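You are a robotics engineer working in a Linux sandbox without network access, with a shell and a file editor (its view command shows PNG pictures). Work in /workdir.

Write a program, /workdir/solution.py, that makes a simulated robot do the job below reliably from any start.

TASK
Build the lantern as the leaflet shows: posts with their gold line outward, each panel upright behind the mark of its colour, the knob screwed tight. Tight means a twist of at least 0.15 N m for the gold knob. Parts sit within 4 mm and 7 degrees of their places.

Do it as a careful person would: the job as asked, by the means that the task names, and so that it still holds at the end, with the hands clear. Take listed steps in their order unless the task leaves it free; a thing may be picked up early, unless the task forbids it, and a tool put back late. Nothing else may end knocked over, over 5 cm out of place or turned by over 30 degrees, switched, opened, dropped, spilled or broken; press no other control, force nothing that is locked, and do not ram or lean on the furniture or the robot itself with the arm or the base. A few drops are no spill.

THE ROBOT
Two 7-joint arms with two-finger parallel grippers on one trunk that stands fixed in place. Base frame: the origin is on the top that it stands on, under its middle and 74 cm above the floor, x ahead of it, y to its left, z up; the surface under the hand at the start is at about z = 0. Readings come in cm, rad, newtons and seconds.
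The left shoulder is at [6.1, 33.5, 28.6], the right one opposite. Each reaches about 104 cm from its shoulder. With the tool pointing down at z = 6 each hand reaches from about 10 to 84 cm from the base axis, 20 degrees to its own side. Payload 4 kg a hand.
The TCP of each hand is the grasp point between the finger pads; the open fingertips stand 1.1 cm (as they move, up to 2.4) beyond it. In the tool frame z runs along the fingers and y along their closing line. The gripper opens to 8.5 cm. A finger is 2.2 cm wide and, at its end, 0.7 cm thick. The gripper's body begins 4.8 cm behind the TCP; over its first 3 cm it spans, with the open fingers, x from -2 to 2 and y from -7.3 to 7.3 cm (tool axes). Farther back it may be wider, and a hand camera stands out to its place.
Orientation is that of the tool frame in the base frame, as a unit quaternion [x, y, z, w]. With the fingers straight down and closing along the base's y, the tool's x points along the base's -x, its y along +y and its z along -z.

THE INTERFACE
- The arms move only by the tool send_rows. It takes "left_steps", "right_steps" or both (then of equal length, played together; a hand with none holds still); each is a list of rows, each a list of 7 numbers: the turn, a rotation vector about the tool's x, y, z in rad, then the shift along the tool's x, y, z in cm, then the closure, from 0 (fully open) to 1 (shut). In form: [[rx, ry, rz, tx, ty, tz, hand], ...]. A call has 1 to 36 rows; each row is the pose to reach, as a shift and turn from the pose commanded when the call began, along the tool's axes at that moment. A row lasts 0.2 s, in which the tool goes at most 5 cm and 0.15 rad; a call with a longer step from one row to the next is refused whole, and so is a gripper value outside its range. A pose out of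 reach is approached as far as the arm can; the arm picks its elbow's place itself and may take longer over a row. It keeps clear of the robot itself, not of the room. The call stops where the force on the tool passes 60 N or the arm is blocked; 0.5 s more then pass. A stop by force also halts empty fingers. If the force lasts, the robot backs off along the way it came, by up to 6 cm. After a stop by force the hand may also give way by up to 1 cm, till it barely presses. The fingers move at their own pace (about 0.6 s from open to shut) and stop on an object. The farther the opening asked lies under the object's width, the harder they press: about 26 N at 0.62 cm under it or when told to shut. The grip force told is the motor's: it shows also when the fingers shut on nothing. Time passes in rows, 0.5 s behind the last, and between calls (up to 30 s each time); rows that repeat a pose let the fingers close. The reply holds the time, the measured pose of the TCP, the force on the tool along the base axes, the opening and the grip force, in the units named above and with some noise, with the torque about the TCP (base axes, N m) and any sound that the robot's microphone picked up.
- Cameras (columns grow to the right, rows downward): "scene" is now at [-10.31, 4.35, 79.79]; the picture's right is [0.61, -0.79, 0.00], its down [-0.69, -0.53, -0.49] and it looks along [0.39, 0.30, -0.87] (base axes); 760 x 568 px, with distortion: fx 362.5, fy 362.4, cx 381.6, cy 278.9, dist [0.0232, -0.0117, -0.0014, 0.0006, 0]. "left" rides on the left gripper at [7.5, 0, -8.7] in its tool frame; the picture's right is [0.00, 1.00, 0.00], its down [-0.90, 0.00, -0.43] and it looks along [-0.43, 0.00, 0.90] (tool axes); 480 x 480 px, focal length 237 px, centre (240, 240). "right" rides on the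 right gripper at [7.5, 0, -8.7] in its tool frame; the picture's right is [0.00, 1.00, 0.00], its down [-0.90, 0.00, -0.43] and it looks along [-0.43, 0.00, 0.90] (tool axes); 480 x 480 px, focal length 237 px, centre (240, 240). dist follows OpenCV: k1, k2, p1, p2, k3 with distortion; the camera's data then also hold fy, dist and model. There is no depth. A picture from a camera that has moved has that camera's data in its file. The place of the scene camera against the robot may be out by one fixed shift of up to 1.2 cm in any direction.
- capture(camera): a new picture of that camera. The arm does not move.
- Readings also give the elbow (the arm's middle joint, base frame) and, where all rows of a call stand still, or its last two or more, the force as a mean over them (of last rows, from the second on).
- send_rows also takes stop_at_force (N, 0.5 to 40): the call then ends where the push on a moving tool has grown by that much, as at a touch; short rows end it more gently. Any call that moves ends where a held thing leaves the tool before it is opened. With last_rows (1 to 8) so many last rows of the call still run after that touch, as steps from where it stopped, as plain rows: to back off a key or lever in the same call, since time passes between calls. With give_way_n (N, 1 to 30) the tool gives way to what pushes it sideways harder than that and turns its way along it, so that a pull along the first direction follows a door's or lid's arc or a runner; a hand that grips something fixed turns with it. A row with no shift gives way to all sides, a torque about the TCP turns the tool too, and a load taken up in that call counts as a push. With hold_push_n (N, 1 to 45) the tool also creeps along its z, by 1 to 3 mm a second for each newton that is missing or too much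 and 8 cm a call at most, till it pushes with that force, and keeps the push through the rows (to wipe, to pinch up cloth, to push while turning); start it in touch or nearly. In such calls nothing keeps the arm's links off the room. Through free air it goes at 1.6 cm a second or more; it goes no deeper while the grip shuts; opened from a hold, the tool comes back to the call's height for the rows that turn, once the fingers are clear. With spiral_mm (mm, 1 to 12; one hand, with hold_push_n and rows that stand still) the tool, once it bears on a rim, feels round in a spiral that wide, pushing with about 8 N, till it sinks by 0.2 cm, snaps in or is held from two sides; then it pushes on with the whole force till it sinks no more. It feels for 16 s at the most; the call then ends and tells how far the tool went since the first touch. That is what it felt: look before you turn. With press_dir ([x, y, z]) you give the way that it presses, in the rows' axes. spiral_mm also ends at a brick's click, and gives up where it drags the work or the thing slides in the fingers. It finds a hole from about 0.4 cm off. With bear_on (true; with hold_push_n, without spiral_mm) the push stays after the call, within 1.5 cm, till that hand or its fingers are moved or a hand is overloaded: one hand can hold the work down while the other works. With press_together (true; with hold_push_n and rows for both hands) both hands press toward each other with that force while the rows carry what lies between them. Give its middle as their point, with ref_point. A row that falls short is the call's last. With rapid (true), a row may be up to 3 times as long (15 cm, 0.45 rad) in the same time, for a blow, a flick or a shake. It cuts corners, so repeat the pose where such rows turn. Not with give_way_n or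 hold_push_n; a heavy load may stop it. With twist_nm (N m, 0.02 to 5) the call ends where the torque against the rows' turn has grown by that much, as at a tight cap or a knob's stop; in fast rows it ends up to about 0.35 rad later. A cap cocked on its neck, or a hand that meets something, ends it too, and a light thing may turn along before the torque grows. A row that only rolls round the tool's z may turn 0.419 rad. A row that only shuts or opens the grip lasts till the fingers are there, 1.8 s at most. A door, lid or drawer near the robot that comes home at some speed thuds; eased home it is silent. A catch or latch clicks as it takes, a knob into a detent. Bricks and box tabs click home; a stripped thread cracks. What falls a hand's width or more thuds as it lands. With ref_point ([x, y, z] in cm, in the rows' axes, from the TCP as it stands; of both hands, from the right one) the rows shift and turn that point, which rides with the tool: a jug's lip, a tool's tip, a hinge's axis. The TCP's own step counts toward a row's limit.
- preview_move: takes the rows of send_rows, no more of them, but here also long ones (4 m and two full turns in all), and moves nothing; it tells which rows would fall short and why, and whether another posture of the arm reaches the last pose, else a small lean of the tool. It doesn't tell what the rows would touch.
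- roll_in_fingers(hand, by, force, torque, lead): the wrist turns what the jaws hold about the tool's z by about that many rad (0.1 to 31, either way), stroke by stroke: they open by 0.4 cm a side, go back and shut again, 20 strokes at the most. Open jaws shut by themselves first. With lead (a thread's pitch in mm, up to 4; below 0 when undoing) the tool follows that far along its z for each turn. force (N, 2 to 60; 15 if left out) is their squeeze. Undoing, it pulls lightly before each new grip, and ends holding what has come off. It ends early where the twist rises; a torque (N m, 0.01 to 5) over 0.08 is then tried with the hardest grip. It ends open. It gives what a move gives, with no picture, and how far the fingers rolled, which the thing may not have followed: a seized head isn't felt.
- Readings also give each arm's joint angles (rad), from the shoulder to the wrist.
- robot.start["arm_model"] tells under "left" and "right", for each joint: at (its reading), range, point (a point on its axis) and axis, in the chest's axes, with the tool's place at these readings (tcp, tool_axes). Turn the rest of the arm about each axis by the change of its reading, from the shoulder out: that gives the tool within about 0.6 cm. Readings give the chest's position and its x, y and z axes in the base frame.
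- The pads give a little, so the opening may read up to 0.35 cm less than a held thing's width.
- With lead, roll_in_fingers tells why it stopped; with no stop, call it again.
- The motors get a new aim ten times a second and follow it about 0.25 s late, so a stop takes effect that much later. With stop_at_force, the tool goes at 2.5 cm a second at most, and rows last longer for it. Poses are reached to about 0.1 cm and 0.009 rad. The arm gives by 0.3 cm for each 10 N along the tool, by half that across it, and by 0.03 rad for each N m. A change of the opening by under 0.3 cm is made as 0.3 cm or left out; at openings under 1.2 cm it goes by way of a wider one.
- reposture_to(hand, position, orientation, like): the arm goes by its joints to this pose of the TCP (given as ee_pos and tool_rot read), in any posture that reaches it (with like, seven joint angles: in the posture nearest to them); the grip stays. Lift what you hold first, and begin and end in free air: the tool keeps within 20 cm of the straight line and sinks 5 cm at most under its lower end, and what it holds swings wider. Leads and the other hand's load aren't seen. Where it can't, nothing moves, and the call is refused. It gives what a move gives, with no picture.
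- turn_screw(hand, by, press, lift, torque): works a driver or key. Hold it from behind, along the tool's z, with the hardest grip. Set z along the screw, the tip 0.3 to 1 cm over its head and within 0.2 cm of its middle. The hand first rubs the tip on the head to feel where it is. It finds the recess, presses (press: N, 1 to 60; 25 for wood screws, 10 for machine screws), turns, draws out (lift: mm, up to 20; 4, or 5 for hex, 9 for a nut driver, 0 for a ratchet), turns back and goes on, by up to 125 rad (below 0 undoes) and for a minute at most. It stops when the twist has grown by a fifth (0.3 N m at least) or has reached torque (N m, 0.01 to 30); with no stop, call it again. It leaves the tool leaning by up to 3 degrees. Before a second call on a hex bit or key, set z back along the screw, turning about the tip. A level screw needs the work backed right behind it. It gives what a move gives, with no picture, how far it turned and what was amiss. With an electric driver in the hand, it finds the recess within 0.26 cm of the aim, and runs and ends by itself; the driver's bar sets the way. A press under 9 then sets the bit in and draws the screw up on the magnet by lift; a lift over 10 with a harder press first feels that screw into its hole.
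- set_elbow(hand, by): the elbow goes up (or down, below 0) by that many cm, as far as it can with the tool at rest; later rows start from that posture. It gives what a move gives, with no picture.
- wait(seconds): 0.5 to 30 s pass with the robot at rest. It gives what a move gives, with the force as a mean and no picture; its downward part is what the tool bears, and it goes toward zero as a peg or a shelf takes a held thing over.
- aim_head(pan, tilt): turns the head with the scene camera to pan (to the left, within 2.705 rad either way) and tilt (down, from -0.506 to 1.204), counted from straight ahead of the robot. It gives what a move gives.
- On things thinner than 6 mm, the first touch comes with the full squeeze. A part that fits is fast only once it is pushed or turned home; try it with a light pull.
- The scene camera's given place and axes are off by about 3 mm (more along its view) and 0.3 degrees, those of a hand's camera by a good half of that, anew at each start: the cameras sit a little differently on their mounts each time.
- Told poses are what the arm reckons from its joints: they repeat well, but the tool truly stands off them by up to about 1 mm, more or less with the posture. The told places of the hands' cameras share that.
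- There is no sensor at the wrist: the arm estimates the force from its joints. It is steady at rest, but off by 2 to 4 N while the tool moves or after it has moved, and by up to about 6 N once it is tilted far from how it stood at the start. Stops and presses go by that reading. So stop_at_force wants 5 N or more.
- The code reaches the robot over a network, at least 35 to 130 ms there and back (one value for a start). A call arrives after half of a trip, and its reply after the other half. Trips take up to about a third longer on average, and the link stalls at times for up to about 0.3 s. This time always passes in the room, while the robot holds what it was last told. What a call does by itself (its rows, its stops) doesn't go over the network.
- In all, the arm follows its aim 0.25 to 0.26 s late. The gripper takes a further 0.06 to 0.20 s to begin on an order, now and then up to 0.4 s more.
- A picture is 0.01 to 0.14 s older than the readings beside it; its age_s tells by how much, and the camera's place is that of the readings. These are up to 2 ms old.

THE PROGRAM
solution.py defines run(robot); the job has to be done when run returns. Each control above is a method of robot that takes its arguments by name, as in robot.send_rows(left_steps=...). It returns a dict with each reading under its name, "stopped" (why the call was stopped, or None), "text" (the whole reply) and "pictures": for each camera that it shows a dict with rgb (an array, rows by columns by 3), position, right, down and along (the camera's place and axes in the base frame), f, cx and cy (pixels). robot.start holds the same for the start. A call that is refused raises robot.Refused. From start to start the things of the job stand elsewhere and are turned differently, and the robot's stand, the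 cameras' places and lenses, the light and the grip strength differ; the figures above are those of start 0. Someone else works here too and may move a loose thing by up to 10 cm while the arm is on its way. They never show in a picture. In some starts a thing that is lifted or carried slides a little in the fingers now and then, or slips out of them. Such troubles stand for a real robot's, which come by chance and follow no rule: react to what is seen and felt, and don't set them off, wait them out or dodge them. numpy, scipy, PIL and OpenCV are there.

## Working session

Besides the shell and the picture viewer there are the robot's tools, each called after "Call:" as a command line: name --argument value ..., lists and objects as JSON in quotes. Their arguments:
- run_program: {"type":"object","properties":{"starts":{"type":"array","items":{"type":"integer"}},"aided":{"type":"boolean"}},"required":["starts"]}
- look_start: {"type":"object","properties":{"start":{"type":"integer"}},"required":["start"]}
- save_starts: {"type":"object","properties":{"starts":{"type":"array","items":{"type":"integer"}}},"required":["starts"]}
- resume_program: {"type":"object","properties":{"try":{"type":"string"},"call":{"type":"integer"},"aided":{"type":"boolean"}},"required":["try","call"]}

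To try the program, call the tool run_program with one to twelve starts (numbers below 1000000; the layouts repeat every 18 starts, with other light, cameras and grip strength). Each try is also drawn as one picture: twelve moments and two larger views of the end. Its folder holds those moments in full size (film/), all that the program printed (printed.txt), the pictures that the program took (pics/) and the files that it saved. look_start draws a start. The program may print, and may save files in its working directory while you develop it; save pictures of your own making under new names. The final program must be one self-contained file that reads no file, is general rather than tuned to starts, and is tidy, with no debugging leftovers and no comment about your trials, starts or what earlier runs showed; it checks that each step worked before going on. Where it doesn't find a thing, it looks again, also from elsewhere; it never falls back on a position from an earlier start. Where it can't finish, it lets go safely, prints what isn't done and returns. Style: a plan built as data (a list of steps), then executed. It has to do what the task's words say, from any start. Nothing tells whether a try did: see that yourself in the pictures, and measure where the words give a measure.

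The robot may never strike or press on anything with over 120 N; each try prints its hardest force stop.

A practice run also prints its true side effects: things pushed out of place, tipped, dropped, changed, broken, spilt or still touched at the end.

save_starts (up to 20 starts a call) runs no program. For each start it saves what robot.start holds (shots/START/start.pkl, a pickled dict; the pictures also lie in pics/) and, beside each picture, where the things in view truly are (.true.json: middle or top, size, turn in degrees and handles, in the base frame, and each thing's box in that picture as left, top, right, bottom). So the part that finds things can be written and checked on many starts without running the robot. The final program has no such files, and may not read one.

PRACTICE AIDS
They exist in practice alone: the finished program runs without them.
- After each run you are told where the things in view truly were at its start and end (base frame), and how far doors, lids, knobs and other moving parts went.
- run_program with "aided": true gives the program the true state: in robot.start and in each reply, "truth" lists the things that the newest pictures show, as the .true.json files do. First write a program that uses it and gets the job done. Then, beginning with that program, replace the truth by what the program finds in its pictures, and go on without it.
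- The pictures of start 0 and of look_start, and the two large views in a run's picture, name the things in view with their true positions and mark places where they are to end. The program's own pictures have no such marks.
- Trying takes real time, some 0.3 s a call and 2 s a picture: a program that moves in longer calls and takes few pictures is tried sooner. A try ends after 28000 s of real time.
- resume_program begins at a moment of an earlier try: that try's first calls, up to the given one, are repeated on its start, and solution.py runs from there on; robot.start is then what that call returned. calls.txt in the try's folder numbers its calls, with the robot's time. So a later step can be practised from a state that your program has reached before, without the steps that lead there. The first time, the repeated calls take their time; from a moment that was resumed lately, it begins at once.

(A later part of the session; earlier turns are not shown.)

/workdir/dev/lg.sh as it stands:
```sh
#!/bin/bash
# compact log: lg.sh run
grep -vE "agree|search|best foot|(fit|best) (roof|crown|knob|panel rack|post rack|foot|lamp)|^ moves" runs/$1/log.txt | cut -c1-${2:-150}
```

Call:
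run_program --starts '[73,75,77,79,80,81]' --aided true

```text
start 73: the program ran to its end; ended at 1668 s after 670 calls; force stops 0; side effects: none; picture: runs/029_start73/film.png
truly, at the start (base frame, cm): lantern foot middle [47.2, 51.0, 9.9], turned 131.0 degrees; lantern lamp middle [56.7, 39.3, 2.4], turned 118.0 degrees; lantern post middle [56.0, 83.3, 7.6], turned 126.0 degrees; red lantern panel middle [25.5, 51.9, 6.0], turned -140.0 degrees; lantern post middle [51.6, 80.0, 7.6], turned 126.0 degrees; cream lantern panel middle [19.0, 46.5, 6.0], turned -140.0 degrees; lantern post middle [47.1, 76.8, 7.6], turned 126.0 degrees; red lantern panel middle [28.0, 48.8, 6.0], turned -140.0 degrees; lantern post middle [58.9, 79.2, 7.6], turned 126.0 degrees; cream lantern panel middle [21.6, 43.4, 6.0], turned -140.0 degrees; lantern post middle [54.5, 76.0, 7.6], turned 126.0 degrees; red lantern panel middle [30.6, 45.8, 6.0], turned -140.0 degrees; lantern post middle [50.0, 72.8, 7.6], turned 126.0 degrees; cream lantern panel middle [24.2, 40.4, 6.0], turned -140.0 degrees; lantern crown middle [65.8, 62.8, 1.4], turned -154.0 degrees; lantern roof middle [37.8, 29.0, 2.3], turned -142.0 degrees
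truly, at the end (base frame, cm): lantern foot middle [44.1, 49.3, 9.9], turned 150.0 degrees; red lantern panel middle [37.9, 49.3, 7.4], turned -90.0 degrees; lantern post middle [38.0, 45.7, 7.4], turned -150.0 degrees; lantern post middle [38.0, 52.8, 7.4], turned 150.0 degrees; lantern post middle [44.2, 42.2, 7.4], turned -89.0 degrees; cream lantern panel middle [41.0, 43.9, 7.4], turned -30.0 degrees; lantern crown middle [44.1, 49.2, 14.4], turned 150.0 degrees; lantern roof middle [44.1, 49.2, 16.8], turned -146.0 degrees; gold knob middle [44.1, 49.3, 20.7], turned 110.0 degrees; panel holder middle [24.9, 46.0, 1.1], turned -139.0 degrees; lantern carton middle [43.7, -4.8, 6.0], turned -132.0 degrees; lantern leaflet middle [74.8, 33.5, 13.3], turned -135.0 degrees; post holder middle [52.9, 78.1, 1.1], turned -144.0 degrees
The lantern is built.

start 75: the program ran to its end; ended at 1454 s after 604 calls; force stops 0; side effects: none; picture: runs/029_start75/film.png
truly, at the start (base frame, cm): lantern foot middle [52.1, 47.7, 9.9], turned 53.0 degrees; lantern lamp middle [58.9, 62.2, 2.4], turned 121.0 degrees; lantern post middle [57.7, 83.1, 7.6], turned 132.0 degrees; red lantern panel middle [25.3, 55.4, 6.0], turned -130.0 degrees; lantern post middle [53.6, 79.4, 7.6], turned 132.0 degrees; cream lantern panel middle [19.9, 48.9, 6.0], turned -130.0 degrees; lantern post middle [49.5, 75.7, 7.6], turned 132.0 degrees; red lantern panel middle [28.4, 52.8, 6.0], turned -130.0 degrees; lantern post middle [61.0, 79.4, 7.6], turned 132.0 degrees; cream lantern panel middle [23.0, 46.4, 6.0], turned -130.0 degrees; lantern post middle [57.0, 75.7, 7.6], turned 132.0 degrees; red lantern panel middle [31.4, 50.2, 6.0], turned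 -130.0 degrees; lantern post middle [52.9, 72.0, 7.6], turned 132.0 degrees; cream lantern panel middle [26.0, 43.8, 6.0], turned -130.0 degrees; lantern crown middle [71.6, 71.4, 1.4], turned -126.0 degrees; lantern roof middle [29.4, 28.9, 2.3], turned -133.0 degrees
truly, at the end (base frame, cm): lantern foot middle [52.0, 47.7, 9.9], turned 52.0 degrees; lantern post middle [47.7, 42.1, 7.4], turned -128.0 degrees; cream lantern panel middle [47.1, 51.5, 7.4], turned -128.0 degrees; lantern post middle [45.0, 48.6, 7.4], turned 172.0 degrees; lantern post middle [59.0, 46.7, 7.4], turned -8.0 degrees; cream lantern panel middle [51.2, 41.5, 7.4], turned -7.0 degrees; lantern post middle [54.7, 41.1, 7.4], turned -68.0 degrees; red lantern panel middle [46.2, 45.3, 7.4], turned -68.0 degrees; lantern post middle [49.4, 54.2, 7.4], turned 113.0 degrees; lantern crown middle [52.1, 47.6, 14.4], turned -128.0 degrees; lantern roof middle [52.0, 47.6, 16.8], turned -68.0 degrees; gold knob middle [52.0, 47.7, 20.7], turned -61.0 degrees; lantern leaflet middle [69.3, 26.4, 13.3], turned -132.0 degrees; lantern carton middle [43.7, -4.8, 6.0], turned -132.0 degrees; panel holder middle [25.8, 49.4, 1.1], turned -130.0 degrees; post holder middle [55.2, 77.6, 1.1], turned -138.0 degrees
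The lantern is built.

start 77: the program ran to its end; ended at 1607 s after 643 calls; force stops 0; side effects: none; picture: runs/029_start77/film.png
truly, at the start (base frame, cm): lantern foot middle [62.1, 51.7, 9.9], turned -39.0 degrees; lantern lamp middle [49.8, 62.7, 2.4], turned -144.0 degrees; lantern post middle [61.0, 84.0, 7.6], turned 134.0 degrees; red lantern panel middle [30.9, 53.4, 6.0], turned -158.0 degrees; lantern post middle [57.1, 80.2, 7.6], turned 134.0 degrees; cream lantern panel middle [23.1, 50.3, 6.0], turned -158.0 degrees; lantern post middle [53.1, 76.4, 7.6], turned 134.0 degrees; red lantern panel middle [32.4, 49.6, 6.0], turned -158.0 degrees; lantern post middle [64.5, 80.4, 7.6], turned 134.0 degrees; cream lantern panel middle [24.5, 46.5, 6.0], turned -158.0 degrees; lantern post middle [60.5, 76.6, 7.6], turned 134.0 degrees; red lantern panel middle [33.8, 45.9, 6.0], turned -158.0 degrees; lantern post middle [56.6, 72.8, 7.6], turned 134.0 degrees; cream lantern panel middle [26.0, 42.8, 6.0], turned -158.0 degrees; lantern crown middle [73.6, 71.4, 1.4], turned -127.0 degrees; lantern roof middle [40.9, 31.2, 2.3], turned 47.0 degrees
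truly, at the end (base frame, cm): lantern foot middle [62.2, 51.7, 9.9], turned -39.0 degrees; lantern post middle [55.5, 49.2, 7.4], turned -160.0 degrees; lantern post middle [67.6, 47.2, 7.4], turned -39.0 degrees; cream lantern panel middle [56.0, 52.7, 7.4], turned -100.0 degrees; lantern post middle [61.0, 44.7, 7.4], turned -99.0 degrees; red lantern panel middle [58.3, 46.9, 7.4], turned 141.0 degrees; lantern post middle [56.7, 56.2, 7.4], turned 141.0 degrees; lantern crown middle [62.2, 51.7, 14.4], turned -159.0 degrees; lantern roof middle [62.1, 51.8, 16.8], turned 21.0 degrees; gold knob middle [62.2, 51.7, 20.7], turned 118.0 degrees; lantern leaflet middle [79.5, 36.1, 13.3], turned -132.0 degrees; post holder middle [58.7, 78.5, 1.1], turned -136.0 degrees
The lantern is built.

start 79: the program ran to its end; ended at 1670 s after 669 calls; force stops 0; side effects: none; picture: runs/029_start79/film.png
truly, at the start (base frame, cm): lantern foot middle [55.2, 49.8, 9.9], turned 70.0 degrees; lantern lamp middle [67.4, 87.1, 2.4], turned 173.0 degrees; lantern post middle [61.3, 82.3, 7.6], turned 136.0 degrees; red lantern panel middle [27.2, 57.8, 6.0], turned -136.0 degrees; lantern post middle [57.5, 78.4, 7.6], turned 136.0 degrees; cream lantern panel middle [21.2, 52.0, 6.0], turned -136.0 degrees; lantern post middle [53.7, 74.5, 7.6], turned 136.0 degrees; red lantern panel middle [30.0, 55.0, 6.0], turned -136.0 degrees; lantern post middle [64.9, 78.8, 7.6], turned 136.0 degrees; cream lantern panel middle [24.0, 49.1, 6.0], turned -136.0 degrees; lantern post middle [61.1, 74.9, 7.6], turned 136.0 degrees; red lantern panel middle [32.8, 52.1, 6.0], turned -136.0 degrees; lantern post middle [57.2, 71.0, 7.6], turned 136.0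 degrees; cream lantern panel middle [26.8, 46.2, 6.0], turned -136.0 degrees; lantern crown middle [74.1, 67.4, 1.4], turned -126.0 degrees; lantern roof middle [34.1, 28.4, 2.3], turned -53.0 degrees
truly, at the end (base frame, cm): lantern foot middle [55.2, 49.9, 9.9], turned 70.0 degrees; lantern post middle [48.2, 48.7, 7.4], turned -170.0 degrees; cream lantern panel middle [49.3, 52.0, 7.4], turned -110.0 degrees; lantern post middle [50.7, 55.3, 7.4], turned 130.0 degrees; cream lantern panel middle [56.2, 43.7, 7.4], turned 10.0 degrees; lantern post middle [59.7, 44.4, 7.4], turned -50.0 degrees; red lantern panel middle [50.4, 45.9, 7.4], turned -51.0 degrees; lantern post middle [52.7, 43.3, 7.4], turned -110.0 degrees; lantern crown middle [55.1, 49.9, 14.4], turned -170.0 degrees; lantern roof middle [55.2, 49.9, 16.8], turned -51.0 degrees; gold knob middle [55.2, 49.9, 20.7], turned -86.0 degrees; lantern leaflet middle [78.9, 40.9, 13.3], turned -133.0 degrees; post holder middle [59.2, 76.7, 1.1], turned -134.0 degrees; panel holder middle [27.1, 51.9, 1.1], turned -136.0 degrees
The lantern is built.

start 80: the program ran to its end; ended at 1995 s after 791 calls; force stops 0; side effects: none; picture: runs/029_start80/film.png
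truly, at the start (base frame, cm): lantern foot middle [53.3, 53.6, 9.9], turned -46.0 degrees; lantern lamp middle [40.7, 66.3, 2.4], turned 84.0 degrees; lantern post middle [53.2, 82.3, 7.6], turned 143.0 degrees; red lantern panel middle [27.6, 53.9, 6.0], turned -145.0 degrees; lantern post middle [49.9, 77.9, 7.6], turned 143.0 degrees; cream lantern panel middle [20.7, 49.2, 6.0], turned -145.0 degrees; lantern post middle [46.6, 73.5, 7.6], turned 143.0 degrees; red lantern panel middle [29.9, 50.7, 6.0], turned -145.0 degrees; lantern post middle [57.2, 79.3, 7.6], turned 143.0 degrees; cream lantern panel middle [23.0, 45.9, 6.0], turned -145.0 degrees; lantern post middle [53.9, 74.9, 7.6], turned 143.0 degrees; red lantern panel middle [32.2, 47.4, 6.0], turned -145.0 degrees; lantern post middle [50.6, 70.5, 7.6], turned 143.0 degrees; cream lantern panel middle [25.2, 42.6, 6.0], turned -145.0 degrees; lantern crown middle [80.5, 62.6, 1.4], turned -44.0 degrees; lantern roof middle [36.3, 27.0, 2.3], turned -46.0 degrees
truly, at the end (base frame, cm): lantern foot middle [53.3, 53.6, 9.9], turned -46.0 degrees; lantern post middle [48.4, 58.7, 7.4], turned 134.0 degrees; cream lantern panel middle [47.4, 55.4, 7.4], turned -106.0 degrees; lantern post middle [46.5, 51.9, 7.4], turned -166.0 degrees; red lantern panel middle [48.8, 49.4, 7.4], turned -46.0 degrees; cream lantern panel middle [54.9, 47.5, 7.4], turned 14.0 degrees; lantern post middle [58.2, 48.5, 7.4], turned -45.0 degrees; lantern post middle [51.4, 46.9, 7.4], turned -106.0 degrees; lantern crown middle [53.4, 53.7, 14.4], turned 14.0 degrees; lantern roof middle [53.4, 53.6, 16.8], turned 73.0 degrees; gold knob middle [53.3, 53.6, 20.7], turned -71.0 degrees; post holder middle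 [51.8, 76.4, 1.1], turned -127.0 degrees; lantern leaflet middle [69.4, 25.6, 13.3], turned -136.0 degrees; lantern carton middle [43.7, -4.8, 6.0], turned -132.0 degrees; panel holder middle [26.5, 48.1, 1.1], turned -145.0 degrees
slide in cream panel 1: the part slipped out of the fingers
slide in cream panel 1: the fingers did not close on the panel as expected
put on the crown: the part slipped out of the fingers
put on the roof: the part slipped out of the fingers
The lantern is built.

start 81: the program ran to its end; ended at 1760 s after 701 calls; force stops 0; side effects: none; picture: runs/029_start81/film.png
truly, at the start (base frame, cm): lantern foot middle [68.6, 61.6, 9.9], turned -23.0 degrees; lantern lamp middle [55.3, 48.0, 2.4], turned 17.0 degrees; lantern post middle [58.6, 85.4, 7.6], turned 143.0 degrees; red lantern panel middle [27.3, 53.1, 6.0], turned -97.0 degrees; lantern post middle [55.3, 80.9, 7.6], turned 143.0 degrees; cream lantern panel middle [26.3, 44.8, 6.0], turned -97.0 degrees; lantern post middle [52.0, 76.5, 7.6], turned 143.0 degrees; red lantern panel middle [31.3, 52.6, 6.0], turned -97.0 degrees; lantern post middle [62.6, 82.4, 7.6], turned 143.0 degrees; cream lantern panel middle [30.3, 44.3, 6.0], turned -97.0 degrees; lantern post middle [59.3, 78.0, 7.6], turned 143.0 degrees; red lantern panel middle [35.3, 52.1, 6.0], turned -97.0 degrees; lantern post middle [56.0, 73.6, 7.6], turned 143.0 degrees; cream lantern panel middle [34.2, 43.8, 6.0], turned -97.0 degrees; lantern crown middle [82.7, 85.0, 1.4], turned 16.0 degrees; lantern roof middle [42.6, 26.4, 2.3], turned 30.0 degrees
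truly, at the end (base frame, cm): lantern foot middle [60.0, 53.1, 9.9], turned -23.0 degrees; red lantern panel middle [57.5, 47.3, 7.4], turned 156.0 degrees; lantern post middle [54.3, 48.9, 7.4], turned -144.0 degrees; lantern post middle [53.5, 55.9, 7.4], turned 157.0 degrees; lantern post middle [60.8, 46.1, 7.4], turned -83.0 degrees; cream lantern panel middle [53.8, 52.4, 7.4], turned -83.0 degrees; lantern crown middle [60.0, 53.1, 14.4], turned 97.0 degrees; lantern roof middle [60.0, 53.1, 16.8], turned 36.0 degrees; gold knob middle [60.0, 53.1, 20.7], turned 136.0 degrees; lantern leaflet middle [84.7, 41.4, 13.3], turned -131.0 degrees; post holder middle [57.2, 79.5, 1.1], turned -127.0 degrees; panel holder middle [30.9, 48.4, 1.1], turned -97.0 degrees
The lantern is built.
```

```bash
cd /workdir; for s in 73 75 77 79 80 81; do tail -1 runs/029_start$s/log.txt; done; dev/lg.sh 029_start80 170 | awk '/ASSEMBLE.*panel/{c++} c>=4' | head -120
```

```text
END mount [-0.117  0.023  0.047 -0.002  0.002  0.001] cpu 269 wall 1573 rss 446
END mount [ 0.053  0.315 -0.585  0.003 -0.004 -0.002] cpu 213 wall 1393 rss 419
END mount [-0.123 -0.055 -0.055  0.001  0.002  0.002] cpu 270 wall 1545 rss 434
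END mount [-0.025 -0.063 -0.262 -0.001 -0.    -0.   ] cpu 270 wall 1584 rss 442
END mount [-0.058  0.171 -0.309  0.001 -0.     0.   ] cpu 321 wall 1801 rss 492
END mount [-0.078  0.045 -0.138  0.002  0.003 -0.001] cpu 261 wall 1670 rss 456
ASSEMBLE #386 panel
  best panel [108, 109] [0.83 0.49 0.49] d [-0.03 -0.01 -0.00] [4 -0 -2] z 0.60 T [0.04 -0.04 0.00] yaw 0.3 tilt 2/2
  pinch panel t900 w 6.16 lean -18
LOWER #406
   #408 send t923 [72.64 57.86 26.65] e [-0.00 0.04 0.04] F [-1 0 2] w 2.73 heard: thud stopped in row 7 (left hand): the held thing left the tool; the commanded pose is 
  TROUBLE lower the part slipped out of the fingers
  TROUBLE assemble the part slipped out of the fingers
RECOVER #408
FIND_LOST #426 panel
  best panel [122, 123] [0.55 0.52 0.50] d [10.42 10.62 -14.24] [-217 -19 -1] z 1.81 T [2.18 -5.22 0.31] yaw -60.3 tilt 0/12
  fallen panel 0.32 [73.0 59.4 0.0] 71
  fit panel [122, 123] s0.73 d [-0.65 -1.07 0.06] [-331 114 90] z 0.98 T [-0.04 -0.10 -0.06] yaw -0.5 tilt 90/89
  fit panel [122, 123] s0.73 d [-0.64 -1.36 -0.14] [-202 -7 -41] z 1.13 T [-0.04 -0.10 -0.06] yaw -0.5 tilt 90/91
  fit panel [122, 123] s0.73 d [-0.83 0.50 1.35] [166 300 -191] z 1.11 T [-0.04 -0.10 -0.05] yaw -0.5 tilt 90/91
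  fit panel [122, 123] s0.73 d [0.22 0.84 0.30] [188 92 128] z 0.98 T [-0.04 -0.10 -0.06] yaw -0.5 tilt 90/89
  fit panel [122, 123] s0.75 d [-0.82 0.51 1.35] [129 321 -157] z 1.07 T [-0.04 -0.09 -0.06] yaw -0.8 tilt 90/90
  fit panel [122, 123] s0.73 d [-0.43 1.84 0.35] [271 117 -184] z 1.13 T [-0.04 -0.10 -0.06] yaw -0.5 tilt 90/91
EXAMINE #441 panel
  fit panel [126, 127] s0.74 d [-0.05 -0.06 0.02] [-0 7 -3] z 1.13 T [-0.04 -0.07 -0.12] yaw -0.4 tilt 90/90
  best panel [126, 127] [1.20 1.20 1.20] d [-0.00 -0.00 10.80] [-3141 0 0] z 1.11 T [-0.04 -0.07 -0.12] yaw -0.4 tilt 90/90
  fit panel [126, 127] s0.74 d [0.00 -0.00 -0.00] [-1 0 -0] z 1.10 T [-0.04 -0.07 -0.12] yaw -0.4 tilt 90/90
ASSEMBLE #451 panel
SET_ASIDE #451 panel
  fit panel [128, 129] s0.73 d [-0.01 0.00 -0.03] [0 -2 -0] z 1.10 T [-0.04 -0.03 -0.12] yaw -0.3 tilt 90/90
  best panel [128, 129] [0.73] d [-0.00 -0.00 -0.00] [-0 0 0] z 1.10 T [-0.04 -0.03 -0.12] yaw -0.3 tilt 90/90
  best panel [128, 129] [0.73 0.35 0.28] d [-0.00 -0.00 -0.00] [-0 0 0] z 1.10 T [-0.04 -0.03 -0.12] yaw -0.3 tilt 90/90
  pinch panel t1070 w 7.19 lean 70
  TROUBLE set_aside the fingers did not close on the panel as expected
  TROUBLE assemble the fingers did not close on the panel as expected
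RECOVER #461
  fit panel [135, 136] s0.61 d [-0.43 -0.00 0.09] [0 -91 -0] z 1.10 T [0.04 -0.10 -0.12] yaw -1.1 tilt 90/90
  best panel [135, 136] [0.59] d [0.04 0.00 -0.00] [0 -11 -0] z 1.10 T [0.03 -0.09 -0.12] yaw -0.5 tilt 90/90
  best panel [135, 136] [0.60 0.59 0.59] d [0.01 0.00 -0.00] [0 -1 -0] z 1.10 T [0.03 -0.09 -0.12] yaw -0.4 tilt 90/90
ASSEMBLE #480 panel
SET_ASIDE #480 panel
  fit panel [137, 138] s0.75 d [-0.07 -0.00 -0.01] [0 -8 -0] z 1.10 T [-0.05 -0.01 -0.12] yaw 0.1 tilt 90/90
  best panel [137, 138] [0.75] d [0.00 0.00 -0.00] [0 -0 -0] z 1.10 T [-0.05 -0.01 -0.12] yaw 0.1 tilt 90/90
  best panel [137, 138] [0.75 0.31 0.29] d [0.00 -0.00 0.00] [0 -0 -0] z 1.10 T [-0.05 -0.01 -0.12] yaw 0.1 tilt 90/90
  pinch panel t1150 w 6.16 lean -70
LOWER #494
  best panel [140] [0.92 0.91 0.91] d [24.63 4.49 0.79] [-16 1603 14] z 5.47 T [-6.04 6.03 0.06] yaw 0.2 tilt 90/89
   #500 send t1166 [52.21 76.17 4.55] e [0.02 -0.00 0.66] F [-2 -1 2] w 6.16 TOUCH
EXAMINE #503 panel
  fit panel [143, 144] s0.97 d [-0.02 -0.17 0.03] [-5 2 -2] z 2.43 T [-0.07 0.01 -0.06] yaw -0.5 tilt 90/90
  best panel [143, 144] [1.44 1.44 0.98] d [0.00 0.00 0.00] [0 -0 -0] z 2.43 T [-0.07 0.00 -0.06] yaw -0.5 tilt 90/90
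  fit panel [143, 144] s0.97 d [-0.00 -0.00 0.00] [-0 0 -0] z 2.43 T [-0.07 0.00 -0.06] yaw -0.5 tilt 90/90
  fit panel [145, 146] s0.91 d [0.03 -0.00 0.10] [-0 0 0] z 2.43 T [0.03 -0.03 -0.06] yaw -0.5 tilt 90/90
  pinch panel t1219 w 6.16 lean 32
LOWER #528
  best panel [150] [0.89 0.79 0.57] d [5.75 1.68 -0.19] [28 -7 -12] z 15.78 T [5.97 6.11 5.02] yaw 0.6 tilt 1/1
CHECK_SEATED #539 panel
  fit panel [151, 152] s0.82 d [0.00 -0.03 -0.10] [2 -2 18] z 1.90 T [-0.03 -0.02 0.10] yaw -0.7 tilt 0/0
ASSEMBLE #543 panel
  best panel [153, 154] [0.91 0.91 0.40] d [-0.01 -0.03 -0.00] [7 -0 -1] z 0.60 T [0.05 -0.05 0.00] yaw 0.1 tilt 2/2
  pinch panel t1295 w 6.16 lean 25
LOWER #560
  best panel [158] [0.83 0.83 0.47] d [-5.92 1.19 -0.19] [-19 1 2] z 15.79 T [4.42 4.19 -13.79] yaw 60.2 tilt 0/1
CHECK_SEATED #571 panel
  fit panel [159, 160] s0.65 d [-0.07 0.12 0.07] [2 2 -5] z 2.07 T [-0.05 0.05 -0.07] yaw 0.1 tilt 0/0
ASSEMBLE #575 panel
  best panel [161, 162] [0.89 0.89 0.50] d [-0.04 0.03 0.00] [-5 0 -1] z 0.60 T [-0.03 -0.06 0.01] yaw 0.2 tilt 3/3
  pinch panel t1365 w 6.16 lean 25
LOWER #594
  best panel [166] [0.89 0.82 0.73] d [-10.68 10.42 -0.37] [-3 -0 1] z 15.58 T [-0.02 -0.02 0.02] yaw -0.3 tilt 0/0
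CHECK_SEATED #602 panel
  fit panel [167, 168] s0.91 d [-0.02 0.00 0.04] [1 1 5] z 2.04 T [-0.01 -0.03 -0.04] yaw -0.4 tilt 0/0
ASSEMBLE #606 crown
  pinch crown t1443 w 3.43 lean -24
   #617 send t1446 [80.76 61.74 7.59] e [0.04 -0.01 -0.04] F [-1 -0 2] w 0.88 stopped in row 3 (left hand): the held thing left the tool; the commanded pose is now the me
  TROUBLE assemble the part slipped out of the fingers
RECOVER #617
FIND_LOST #635 crown
ASSEMBLE #646 crown
  pinch crown t1539 w 3.48 lean -24
LOWER #666
   #674 send t1587 [53.24 53.12 16.94] e [0.06 0.01 0.98] F [-2 -0 4] w 3.48 TOUCH
CHECK_SEATED #677 crown
ASSEMBLE #681 roof
  pinch roof t1613 w 2.97 lean 12
   #691 send t1615 [36.68 27.09 9.99] e [0.01 -0.01 0.01] F [-2 -2 0] w 0.0 stopped in row 2 (left hand): the held thing left the tool; the commanded pose is now the meas
  TROUBLE assemble the part slipped out of the fingers
RECOVER #691
FIND_LOST #708 roof
ASSEMBLE #717 roof
  pinch roof t1700 w 2.84 lean 12
LOWER #736
   #743 send t1744 [53.50 54.02 20.47] e [0.06 -0.03 0.79] F [-2 -1 5] w 2.84 TOUCH
CHECK_SEATED #746 roof
SCREW_KNOB #750 knob
  pinch knob t1771 w 2.75 lean 0
LOWER #770
   #776 send t1800 [53.30 53.63 22.45] e [-0.03 -0.01 0.75] F [-2 -1 2] w 2.73 TOUCH
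   #777 roll t1849 [53.29 53.63 22.23] e  F [-2 -1 2] w 4.07 fingers rolled: 12.566 strokes: 5
   #778 roll t1908 [53.26 53.63 22.05] e  F [-2 -2 1] w 4.07 fingers rolled: 12.566 strokes: 5
   #779 roll t1962 [53.26 53.70 21.86] e  F [-2 -1 2] w 4.07 fingers rolled: 9.983 strokes: 5 stopped: the twist at the wrist rose to the torque asked for
TURN_HOME #779
   #780 send t1964 [53.26 53.69 21.86] e [0.00 -0.01 0.00] F [-2 -1 2] w 4.69
   #781 send t1967 [53.19 53.64 21.89] e [-0.07 -0.06 0.03] F [-1 -2 3] w 4.69
   #782 send t1969 [53.21 53.67 21.87] e [-0.05 -0.03 0.01] F [-4 -2 2] w 2.73
  pinch knob t1969 w 2.73 lean 0
   #783 send t1974 [53.29 53.60 21.79] e  F [-5 -2 8] w 2.68
   #784 send t1977 [53.28 53.60 21.79] e [-0.01 0.00 0.00] F [-2 -1 1] w 4.6
   #785 roll t1988 [53.29 53.62 21.81] e  F [-2 -1 2] w 4.07 fingers rolled: 0.0 strokes: 2 stopped: the twist at the wrist rose to the torque asked for
CHECK_SEATED #786 knob
END mount [-0.058  0.171 -0.309  0.001 -0.     0.   ] cpu 321 wall 1801 rss 492
```

View /workdir/runs/029_start80/film.png

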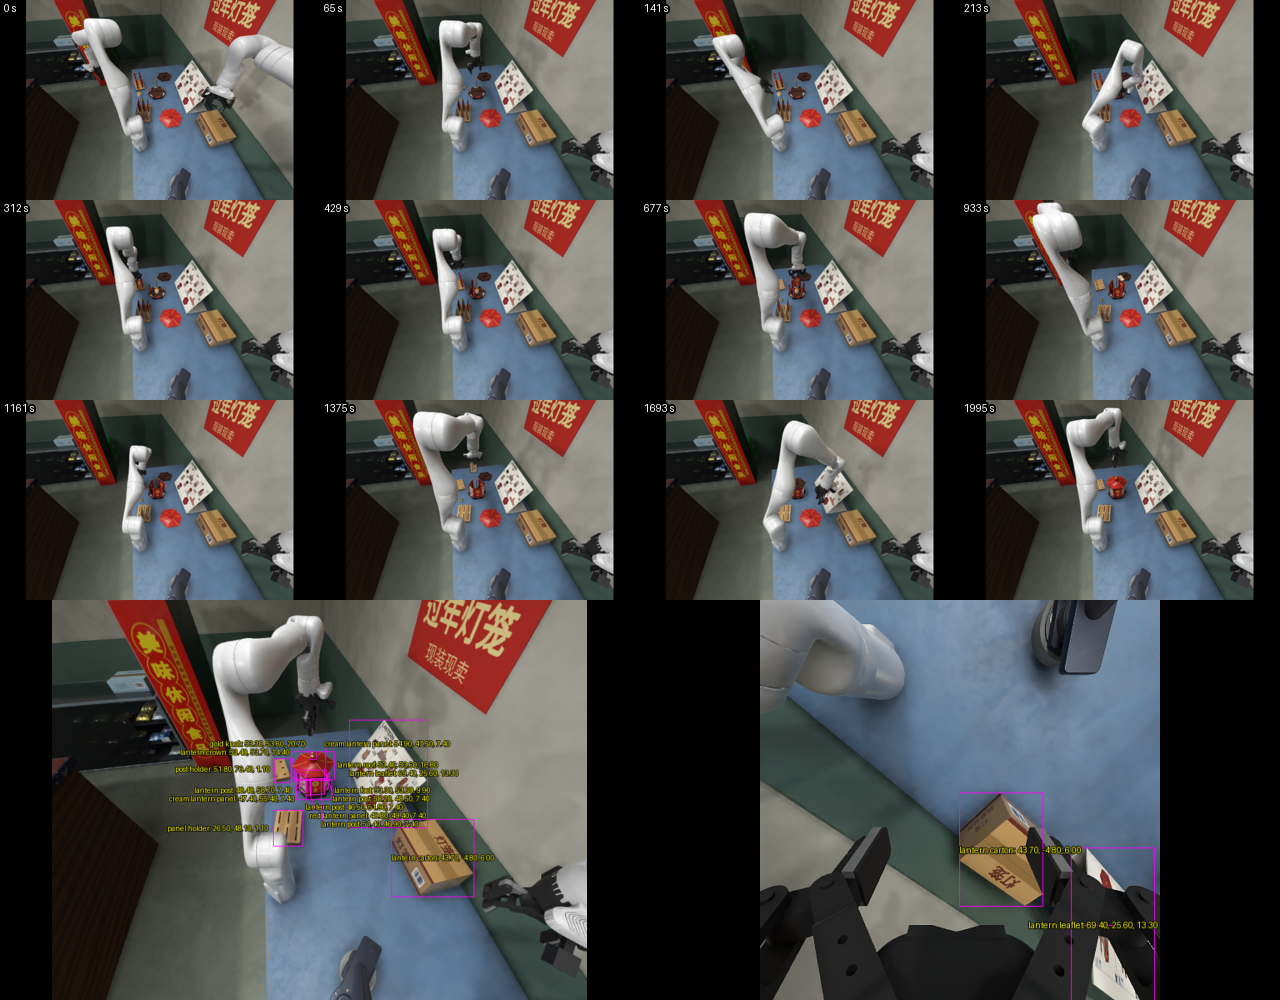

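Call:
run_program --starts '[60,84,85,86,87,88]' --aided true

```text
start 60: the program ran to its end; ended at 2264 s after 871 calls; force stops 0; side effects: none; picture: runs/030_start60/film.png
truly, at the start (base frame, cm): lantern foot middle [53.4, 48.0, 9.9], turned 1.0 degrees; lantern lamp middle [37.7, 60.4, 2.4], turned -148.0 degrees; lantern post middle [58.9, 84.7, 7.6], turned 122.0 degrees; red lantern panel middle [24.7, 48.7, 6.0], turned -142.0 degrees; lantern post middle [54.2, 81.8, 7.6], turned 122.0 degrees; cream lantern panel middle [18.0, 43.5, 6.0], turned -142.0 degrees; lantern post middle [49.6, 78.8, 7.6], turned 122.0 degrees; red lantern panel middle [27.1, 45.5, 6.0], turned -142.0 degrees; lantern post middle [61.6, 80.5, 7.6], turned 122.0 degrees; cream lantern panel middle [20.5, 40.4, 6.0], turned -142.0 degrees; lantern post middle [56.9, 77.5, 7.6], turned 122.0 degrees; red lantern panel middle [29.6, 42.3, 6.0], turned -142.0 degrees; lantern post middle [52.2, 74.6, 7.6], turned 122.0 degrees; cream lantern panel middle [22.9, 37.2, 6.0], turned -142.0 degrees; lantern crown middle [76.4, 64.5, 1.4], turned -131.0 degrees; lantern roof middle [37.7, 22.1, 2.3], turned 43.0 degrees
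truly, at the end (base frame, cm): lantern foot middle [53.5, 48.1, 9.9], turned 1.0 degrees; red lantern panel middle [53.6, 41.8, 7.4], turned 1.0 degrees; lantern post middle [46.5, 48.0, 7.4], turned -179.0 degrees; lantern post middle [57.2, 42.0, 7.4], turned -59.0 degrees; red lantern panel middle [48.1, 51.1, 7.4], turned -118.0 degrees; lantern post middle [50.1, 41.9, 7.4], turned -120.0 degrees; lantern post middle [49.9, 54.2, 7.4], turned 120.0 degrees; cream lantern panel middle [48.2, 45.0, 7.4], turned -59.0 degrees; lantern crown middle [53.6, 48.1, 14.4], turned -119.0 degrees; lantern roof middle [53.6, 48.1, 16.8], turned 61.0 degrees; gold knob middle [53.5, 48.1, 20.7], turned 172.0 degrees; lantern leaflet middle [75.6, 32.8, 13.3], turned -141.0 degrees; lantern carton middle [43.7, -4.8, 6.0], turned -132.0 degrees; panel holder middle [23.9, 42.7, 1.1], turned -142.0 degrees
put the lamp over the rod: the part slipped out of the fingers
slide in cream panel 1: the part slipped out of the fingers
slide in cream panel 3: no grip takes the panel off its place
slide in cream panel 3: the panel is lost
slide in cream panel 3: the panel is lost
The lantern is built.

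start 84: the program ran to its end; ended at 1796 s after 747 calls; force stops 0; side effects: none; picture: runs/030_start84/film.png
truly, at the start (base frame, cm): lantern foot middle [48.2, 48.4, 9.9], turned 132.0 degrees; lantern lamp middle [41.4, 62.0, 2.4], turned -155.0 degrees; lantern post middle [57.5, 84.8, 7.6], turned 151.0 degrees; red lantern panel middle [21.2, 48.7, 6.0], turned -128.0 degrees; lantern post middle [54.8, 79.9, 7.6], turned 151.0 degrees; lantern post middle [52.2, 75.1, 7.6], turned 151.0 degrees; red lantern panel middle [24.4, 46.3, 6.0], turned -128.0 degrees; lantern post middle [61.8, 82.4, 7.6], turned 151.0 degrees; cream lantern panel middle [19.3, 39.6, 6.0], turned -128.0 degrees; lantern post middle [59.2, 77.5, 7.6], turned 151.0 degrees; red lantern panel middle [27.6, 43.8, 6.0], turned -128.0 degrees; lantern post middle [56.6, 72.7, 7.6], turned 151.0 degrees; cream lantern panel middle [22.4, 37.2, 6.0], turned -128.0 degrees; lantern crown middle [66.1, 60.9, 1.4], turned -47.0 degrees; lantern roof middle [36.0, 29.6, 2.3], turned -120.0 degrees; gold knob middle [33.7, 55.1, 1.3], turned -138.0 degrees
truly, at the end (base frame, cm): lantern foot middle [48.2, 48.5, 9.9], turned 127.0 degrees; red lantern panel middle [42.4, 50.9, 7.4], turned -113.0 degrees; lantern post middle [41.2, 47.6, 7.4], turned -172.0 degrees; lantern post middle [43.9, 54.2, 7.4], turned 128.0 degrees; red lantern panel middle [49.0, 42.3, 7.4], turned 8.0 degrees; lantern post middle [45.5, 42.0, 7.4], turned -113.0 degrees; lantern post middle [52.5, 42.9, 7.4], turned -53.0 degrees; cream lantern panel middle [43.2, 44.8, 7.4], turned -52.0 degrees; lantern crown middle [48.2, 48.5, 14.4], turned -112.0 degrees; lantern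 roof middle [48.3, 48.6, 16.8], turned -173.0 degrees; gold knob middle [48.2, 48.5, 20.7], turned 126.0 degrees; lantern leaflet middle [71.3, 29.3, 13.3], turned -134.0 degrees; lantern carton middle [43.7, -4.8, 6.0], turned -132.0 degrees; panel holder middle [22.0, 42.9, 1.1], turned -128.0 degrees
slide in red panel 2: the panel does not sit in its place
The lantern is built.

start 85: the program ran to its end; ended at 2121 s after 804 calls; force stops 0; side effects: none; picture: runs/030_start85/film.png
truly, at the start (base frame, cm): lantern foot middle [50.1, 48.5, 9.9], turned -61.0 degrees; lantern lamp middle [41.4, 65.9, 2.4], turned -166.0 degrees; lantern post middle [51.1, 81.5, 7.6], turned 134.0 degrees; red lantern panel middle [22.8, 50.8, 6.0], turned -145.0 degrees; lantern post middle [47.1, 77.7, 7.6], turned 134.0 degrees; cream lantern panel middle [15.9, 45.9, 6.0], turned -145.0 degrees; lantern post middle [43.2, 73.9, 7.6], turned 134.0 degrees; red lantern panel middle [25.1, 47.5, 6.0], turned -145.0 degrees; lantern post middle [54.6, 78.0, 7.6], turned 134.0 degrees; cream lantern panel middle [18.2, 42.7, 6.0], turned -145.0 degrees; lantern post middle [50.6, 74.1, 7.6], turned 134.0 degrees; red lantern panel middle [27.4, 44.2, 6.0], turned -145.0 degrees; lantern post middle [46.7, 70.3, 7.6], turned 134.0 degrees; cream lantern panel middle [20.5, 39.4, 6.0], turned -145.0 degrees; lantern crown middle [80.9, 60.8, 1.4], turned 170.0 degrees; lantern roof middle [35.2, 27.0, 2.3], turned -110.0 degrees
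truly, at the end (base frame, cm): lantern foot middle [50.1, 48.6, 9.9], turned -61.0 degrees; lantern post middle [53.5, 42.4, 7.4], turned -61.0 degrees; lantern post middle [43.1, 48.7, 7.4], turned -180.0 degrees; cream lantern panel middle [44.8, 51.8, 7.4], turned -121.0 degrees; lantern post middle [46.5, 42.5, 7.4], turned -121.0 degrees; red lantern panel middle [44.6, 45.5, 7.4], turned -61.0 degrees; lantern post middle [46.7, 54.8, 7.4], turned 119.0 degrees; cream lantern panel middle [50.0, 42.3, 7.4], turned 179.0 degrees; lantern crown middle [50.2, 48.6, 14.4], turned 179.0 degrees; lantern roof middle [50.2, 48.5, 16.8], turned -64.0 degrees; gold knob middle [50.1, 48.6, 20.7], turned -70.0 degrees; lantern leaflet middle [66.8, 25.4, 13.3], turned -135.0 degrees; lantern carton middle [43.7, -4.8, 6.0], turned -132.0 degrees; post holder middle [48.8, 76.0, 1.1], turned -136.0 degrees; panel holder middle [21.7, 45.0, 1.1], turned -145.0 degrees
set post 5: the part slipped out of the fingers
set post 5: the fingers did not close on the post as expected
slide in red panel 3: the panel does not sit in its place
The lantern is built.

start 86: the program ran to its end; ended at 1482 s after 601 calls; force stops 0; side effects: none; picture: runs/030_start86/film.png
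truly, at the start (base frame, cm): lantern foot middle [50.4, 49.4, 9.9], turned 35.0 degrees; lantern lamp middle [42.5, 64.9, 2.4], turned 107.0 degrees; red lantern panel middle [21.8, 47.9, 6.0], turned -113.0 degrees; lantern post middle [54.2, 81.2, 7.6], turned 136.0 degrees; cream lantern panel middle [18.5, 40.1, 6.0], turned -113.0 degrees; lantern post middle [50.4, 77.2, 7.6], turned 136.0 degrees; red lantern panel middle [25.5, 46.4, 6.0], turned -113.0 degrees; lantern post middle [61.6, 81.7, 7.6], turned 136.0 degrees; cream lantern panel middle [22.2, 38.6, 6.0], turned -113.0 degrees; lantern post middle [57.8, 77.7, 7.6], turned 136.0 degrees; red lantern panel middle [29.2, 44.8, 6.0], turned -113.0 degrees; lantern post middle [54.0, 73.8, 7.6], turned 136.0 degrees; cream lantern panel middle [25.9, 37.1, 6.0], turned -113.0 degrees; lantern crown middle [75.8, 71.4, 1.4], turned -93.0 degrees; lantern roof middle [36.5, 25.1, 2.3], turned 55.0 degrees; gold knob middle [35.5, 59.8, 1.7], turned -168.0 degrees
truly, at the end (base frame, cm): lantern foot middle [50.4, 49.5, 9.9], turned 35.0 degrees; lantern post middle [44.6, 45.4, 7.4], turned -145.0 degrees; lantern post middle [44.0, 52.4, 7.4], turned 155.0 degrees; cream lantern panel middle [47.8, 43.8, 7.4], turned -25.0 degrees; red lantern panel middle [44.2, 48.9, 7.4], turned -85.0 degrees; lantern post middle [51.1, 42.5, 7.4], turned -85.0 degrees; lantern crown middle [50.5, 49.5, 14.4], turned -145.0 degrees; lantern roof middle [50.4, 49.5, 16.8], turned 35.0 degrees; gold knob middle [50.4, 49.5, 20.7], turned -130.0 degrees; lantern leaflet middle [70.2, 26.7, 13.3], turned -137.0 degrees; lantern carton middle [43.7, -4.8, 6.0], turned -132.0 degrees; panel holder middle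 [24.1, 42.4, 1.1], turned -113.0 degrees
The lantern is built.

start 87: the program ran to its end; ended at 1525 s after 588 calls; force stops 0; side effects: none; picture: runs/030_start87/film.png
truly, at the start (base frame, cm): lantern foot middle [56.8, 49.8, 9.9], turned -148.0 degrees; lantern lamp middle [39.5, 71.9, 2.4], turned 1.0 degrees; lantern post middle [56.9, 85.0, 7.6], turned 151.0 degrees; red lantern panel middle [35.5, 63.0, 6.0], turned -135.0 degrees; lantern post middle [54.2, 80.2, 7.6], turned 151.0 degrees; cream lantern panel middle [29.6, 57.1, 6.0], turned -135.0 degrees; lantern post middle [51.6, 75.4, 7.6], turned 151.0 degrees; red lantern panel middle [38.3, 60.2, 6.0], turned -135.0 degrees; lantern post middle [61.3, 82.5, 7.6], turned 151.0 degrees; cream lantern panel middle [32.4, 54.2, 6.0], turned -135.0 degrees; lantern post middle [58.6, 77.7, 7.6], turned 151.0 degrees; red lantern panel middle [41.2, 57.4, 6.0], turned -135.0 degrees; lantern post middle [55.9, 72.9, 7.6], turned 151.0 degrees; cream lantern panel middle [35.3, 51.4, 6.0], turned -135.0 degrees; lantern crown middle [80.7, 71.9, 1.4], turned -162.0 degrees; lantern roof middle [37.5, 30.3, 2.3], turned -150.0 degrees
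truly, at the end (base frame, cm): lantern foot middle [56.9, 49.8, 9.9], turned -148.0 degrees; lantern post middle [50.8, 46.1, 7.4], turned -148.0 degrees; cream lantern panel middle [50.7, 49.7, 7.4], turned -88.0 degrees; lantern post middle [50.6, 53.1, 7.4], turned 152.0 degrees; red lantern panel middle [53.9, 44.3, 7.4], turned -28.0 degrees; lantern post middle [57.1, 42.8, 7.4], turned -88.0 degrees; lantern crown middle [56.9, 49.8, 14.4], turned 152.0 degrees; lantern roof middle [56.9, 49.9, 16.8], turned -148.0 degrees; gold knob middle [56.9, 49.8, 20.7], turned -85.0 degrees; lantern leaflet middle [77.7, 32.3, 13.3], turned -136.0 degrees; panel holder middle [35.5, 57.1, 1.1], turned -135.0 degrees; post holder middle [56.3, 79.0, 1.1], turned -119.0 degrees
The lantern is built.

start 88: the program ran to its end; ended at 1846 s after 667 calls; force stops 0; side effects: none; picture: runs/030_start88/film.png
truly, at the start (base frame, cm): lantern foot middle [47.1, 42.0, 9.9], turned 123.0 degrees; lantern lamp middle [43.4, 67.5, 2.4], turned -136.0 degrees; lantern post middle [58.5, 86.8, 7.6], turned 129.0 degrees; red lantern panel middle [21.7, 51.4, 6.0], turned -125.0 degrees; lantern post middle [54.2, 83.4, 7.6], turned 129.0 degrees; lantern post middle [49.9, 79.9, 7.6], turned 129.0 degrees; red lantern panel middle [25.0, 49.2, 6.0], turned -125.0 degrees; lantern post middle [61.6, 82.9, 7.6], turned 129.0 degrees; cream lantern panel middle [20.2, 42.3, 6.0], turned -125.0 degrees; lantern post middle [57.3, 79.5, 7.6], turned 129.0 degrees; red lantern panel middle [28.3, 46.9, 6.0], turned -125.0 degrees; lantern post middle [53.0, 76.0, 7.6], turned 129.0 degrees; cream lantern panel middle [23.5, 40.0, 6.0], turned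 -125.0 degrees; lantern crown middle [70.8, 63.5, 1.4], turned 173.0 degrees; lantern roof middle [37.7, 17.0, 2.3], turned 42.0 degrees; gold knob middle [38.1, 59.8, 1.7], turned -138.0 degrees
truly, at the end (base frame, cm): lantern foot middle [47.1, 42.0, 9.9], turned 123.0 degrees; lantern lamp middle [47.0, 42.0, 4.4], turned 28.0 degrees; lantern post middle [50.2, 48.3, 7.4], turned 63.0 degrees; red lantern panel middle [41.5, 44.9, 7.4], turned -117.0 degrees; lantern post middle [43.9, 35.7, 7.4], turned -116.0 degrees; cream lantern panel middle [16.9, 44.5, 6.0], turned -125.0 degrees; lantern post middle [40.0, 41.6, 7.4], turned -176.0 degrees; red lantern panel middle [47.5, 35.8, 7.4], turned 3.0 degrees; lantern post middle [54.1, 42.5, 7.4], turned 3.0 degrees; cream lantern panel middle [52.7, 39.3, 7.4], turned 64.0 degrees; lantern post middle [51.0, 36.2, 7.4], turned -57.0 degrees; red lantern panel middle [52.3, 45.4, 7.4], turned 123.0 degrees; lantern post middle [43.2, 47.9, 7.4], turned 124.0 degrees; cream lantern panel middle [41.9, 38.6, 7.4], turned -57.0 degrees; lantern crown middle [70.8, 63.5, 1.4], turned 173.0 degrees; lantern roof middle [37.7, 17.0, 2.3], turned 42.0 degrees
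slide in cream panel 3: the panel is not in its slot
slide in cream panel 3: no grip takes the panel off its place
slide in cream panel 3: no grip takes the panel off its place
slide in cream panel 3: no grip takes the panel off its place
slide in cream panel 3: no grip takes the panel off its place
slide in cream panel 3: no grip takes the panel off its place
slide in cream panel 3: no grip takes the panel off its place
slide in cream panel 3: no grip takes the panel off its place
slide in cream panel 3: no grip takes the panel off its place
Not done: slide in cream panel 3; put on the crown; put on the roof; screw the knob tight; take the hand clear
```

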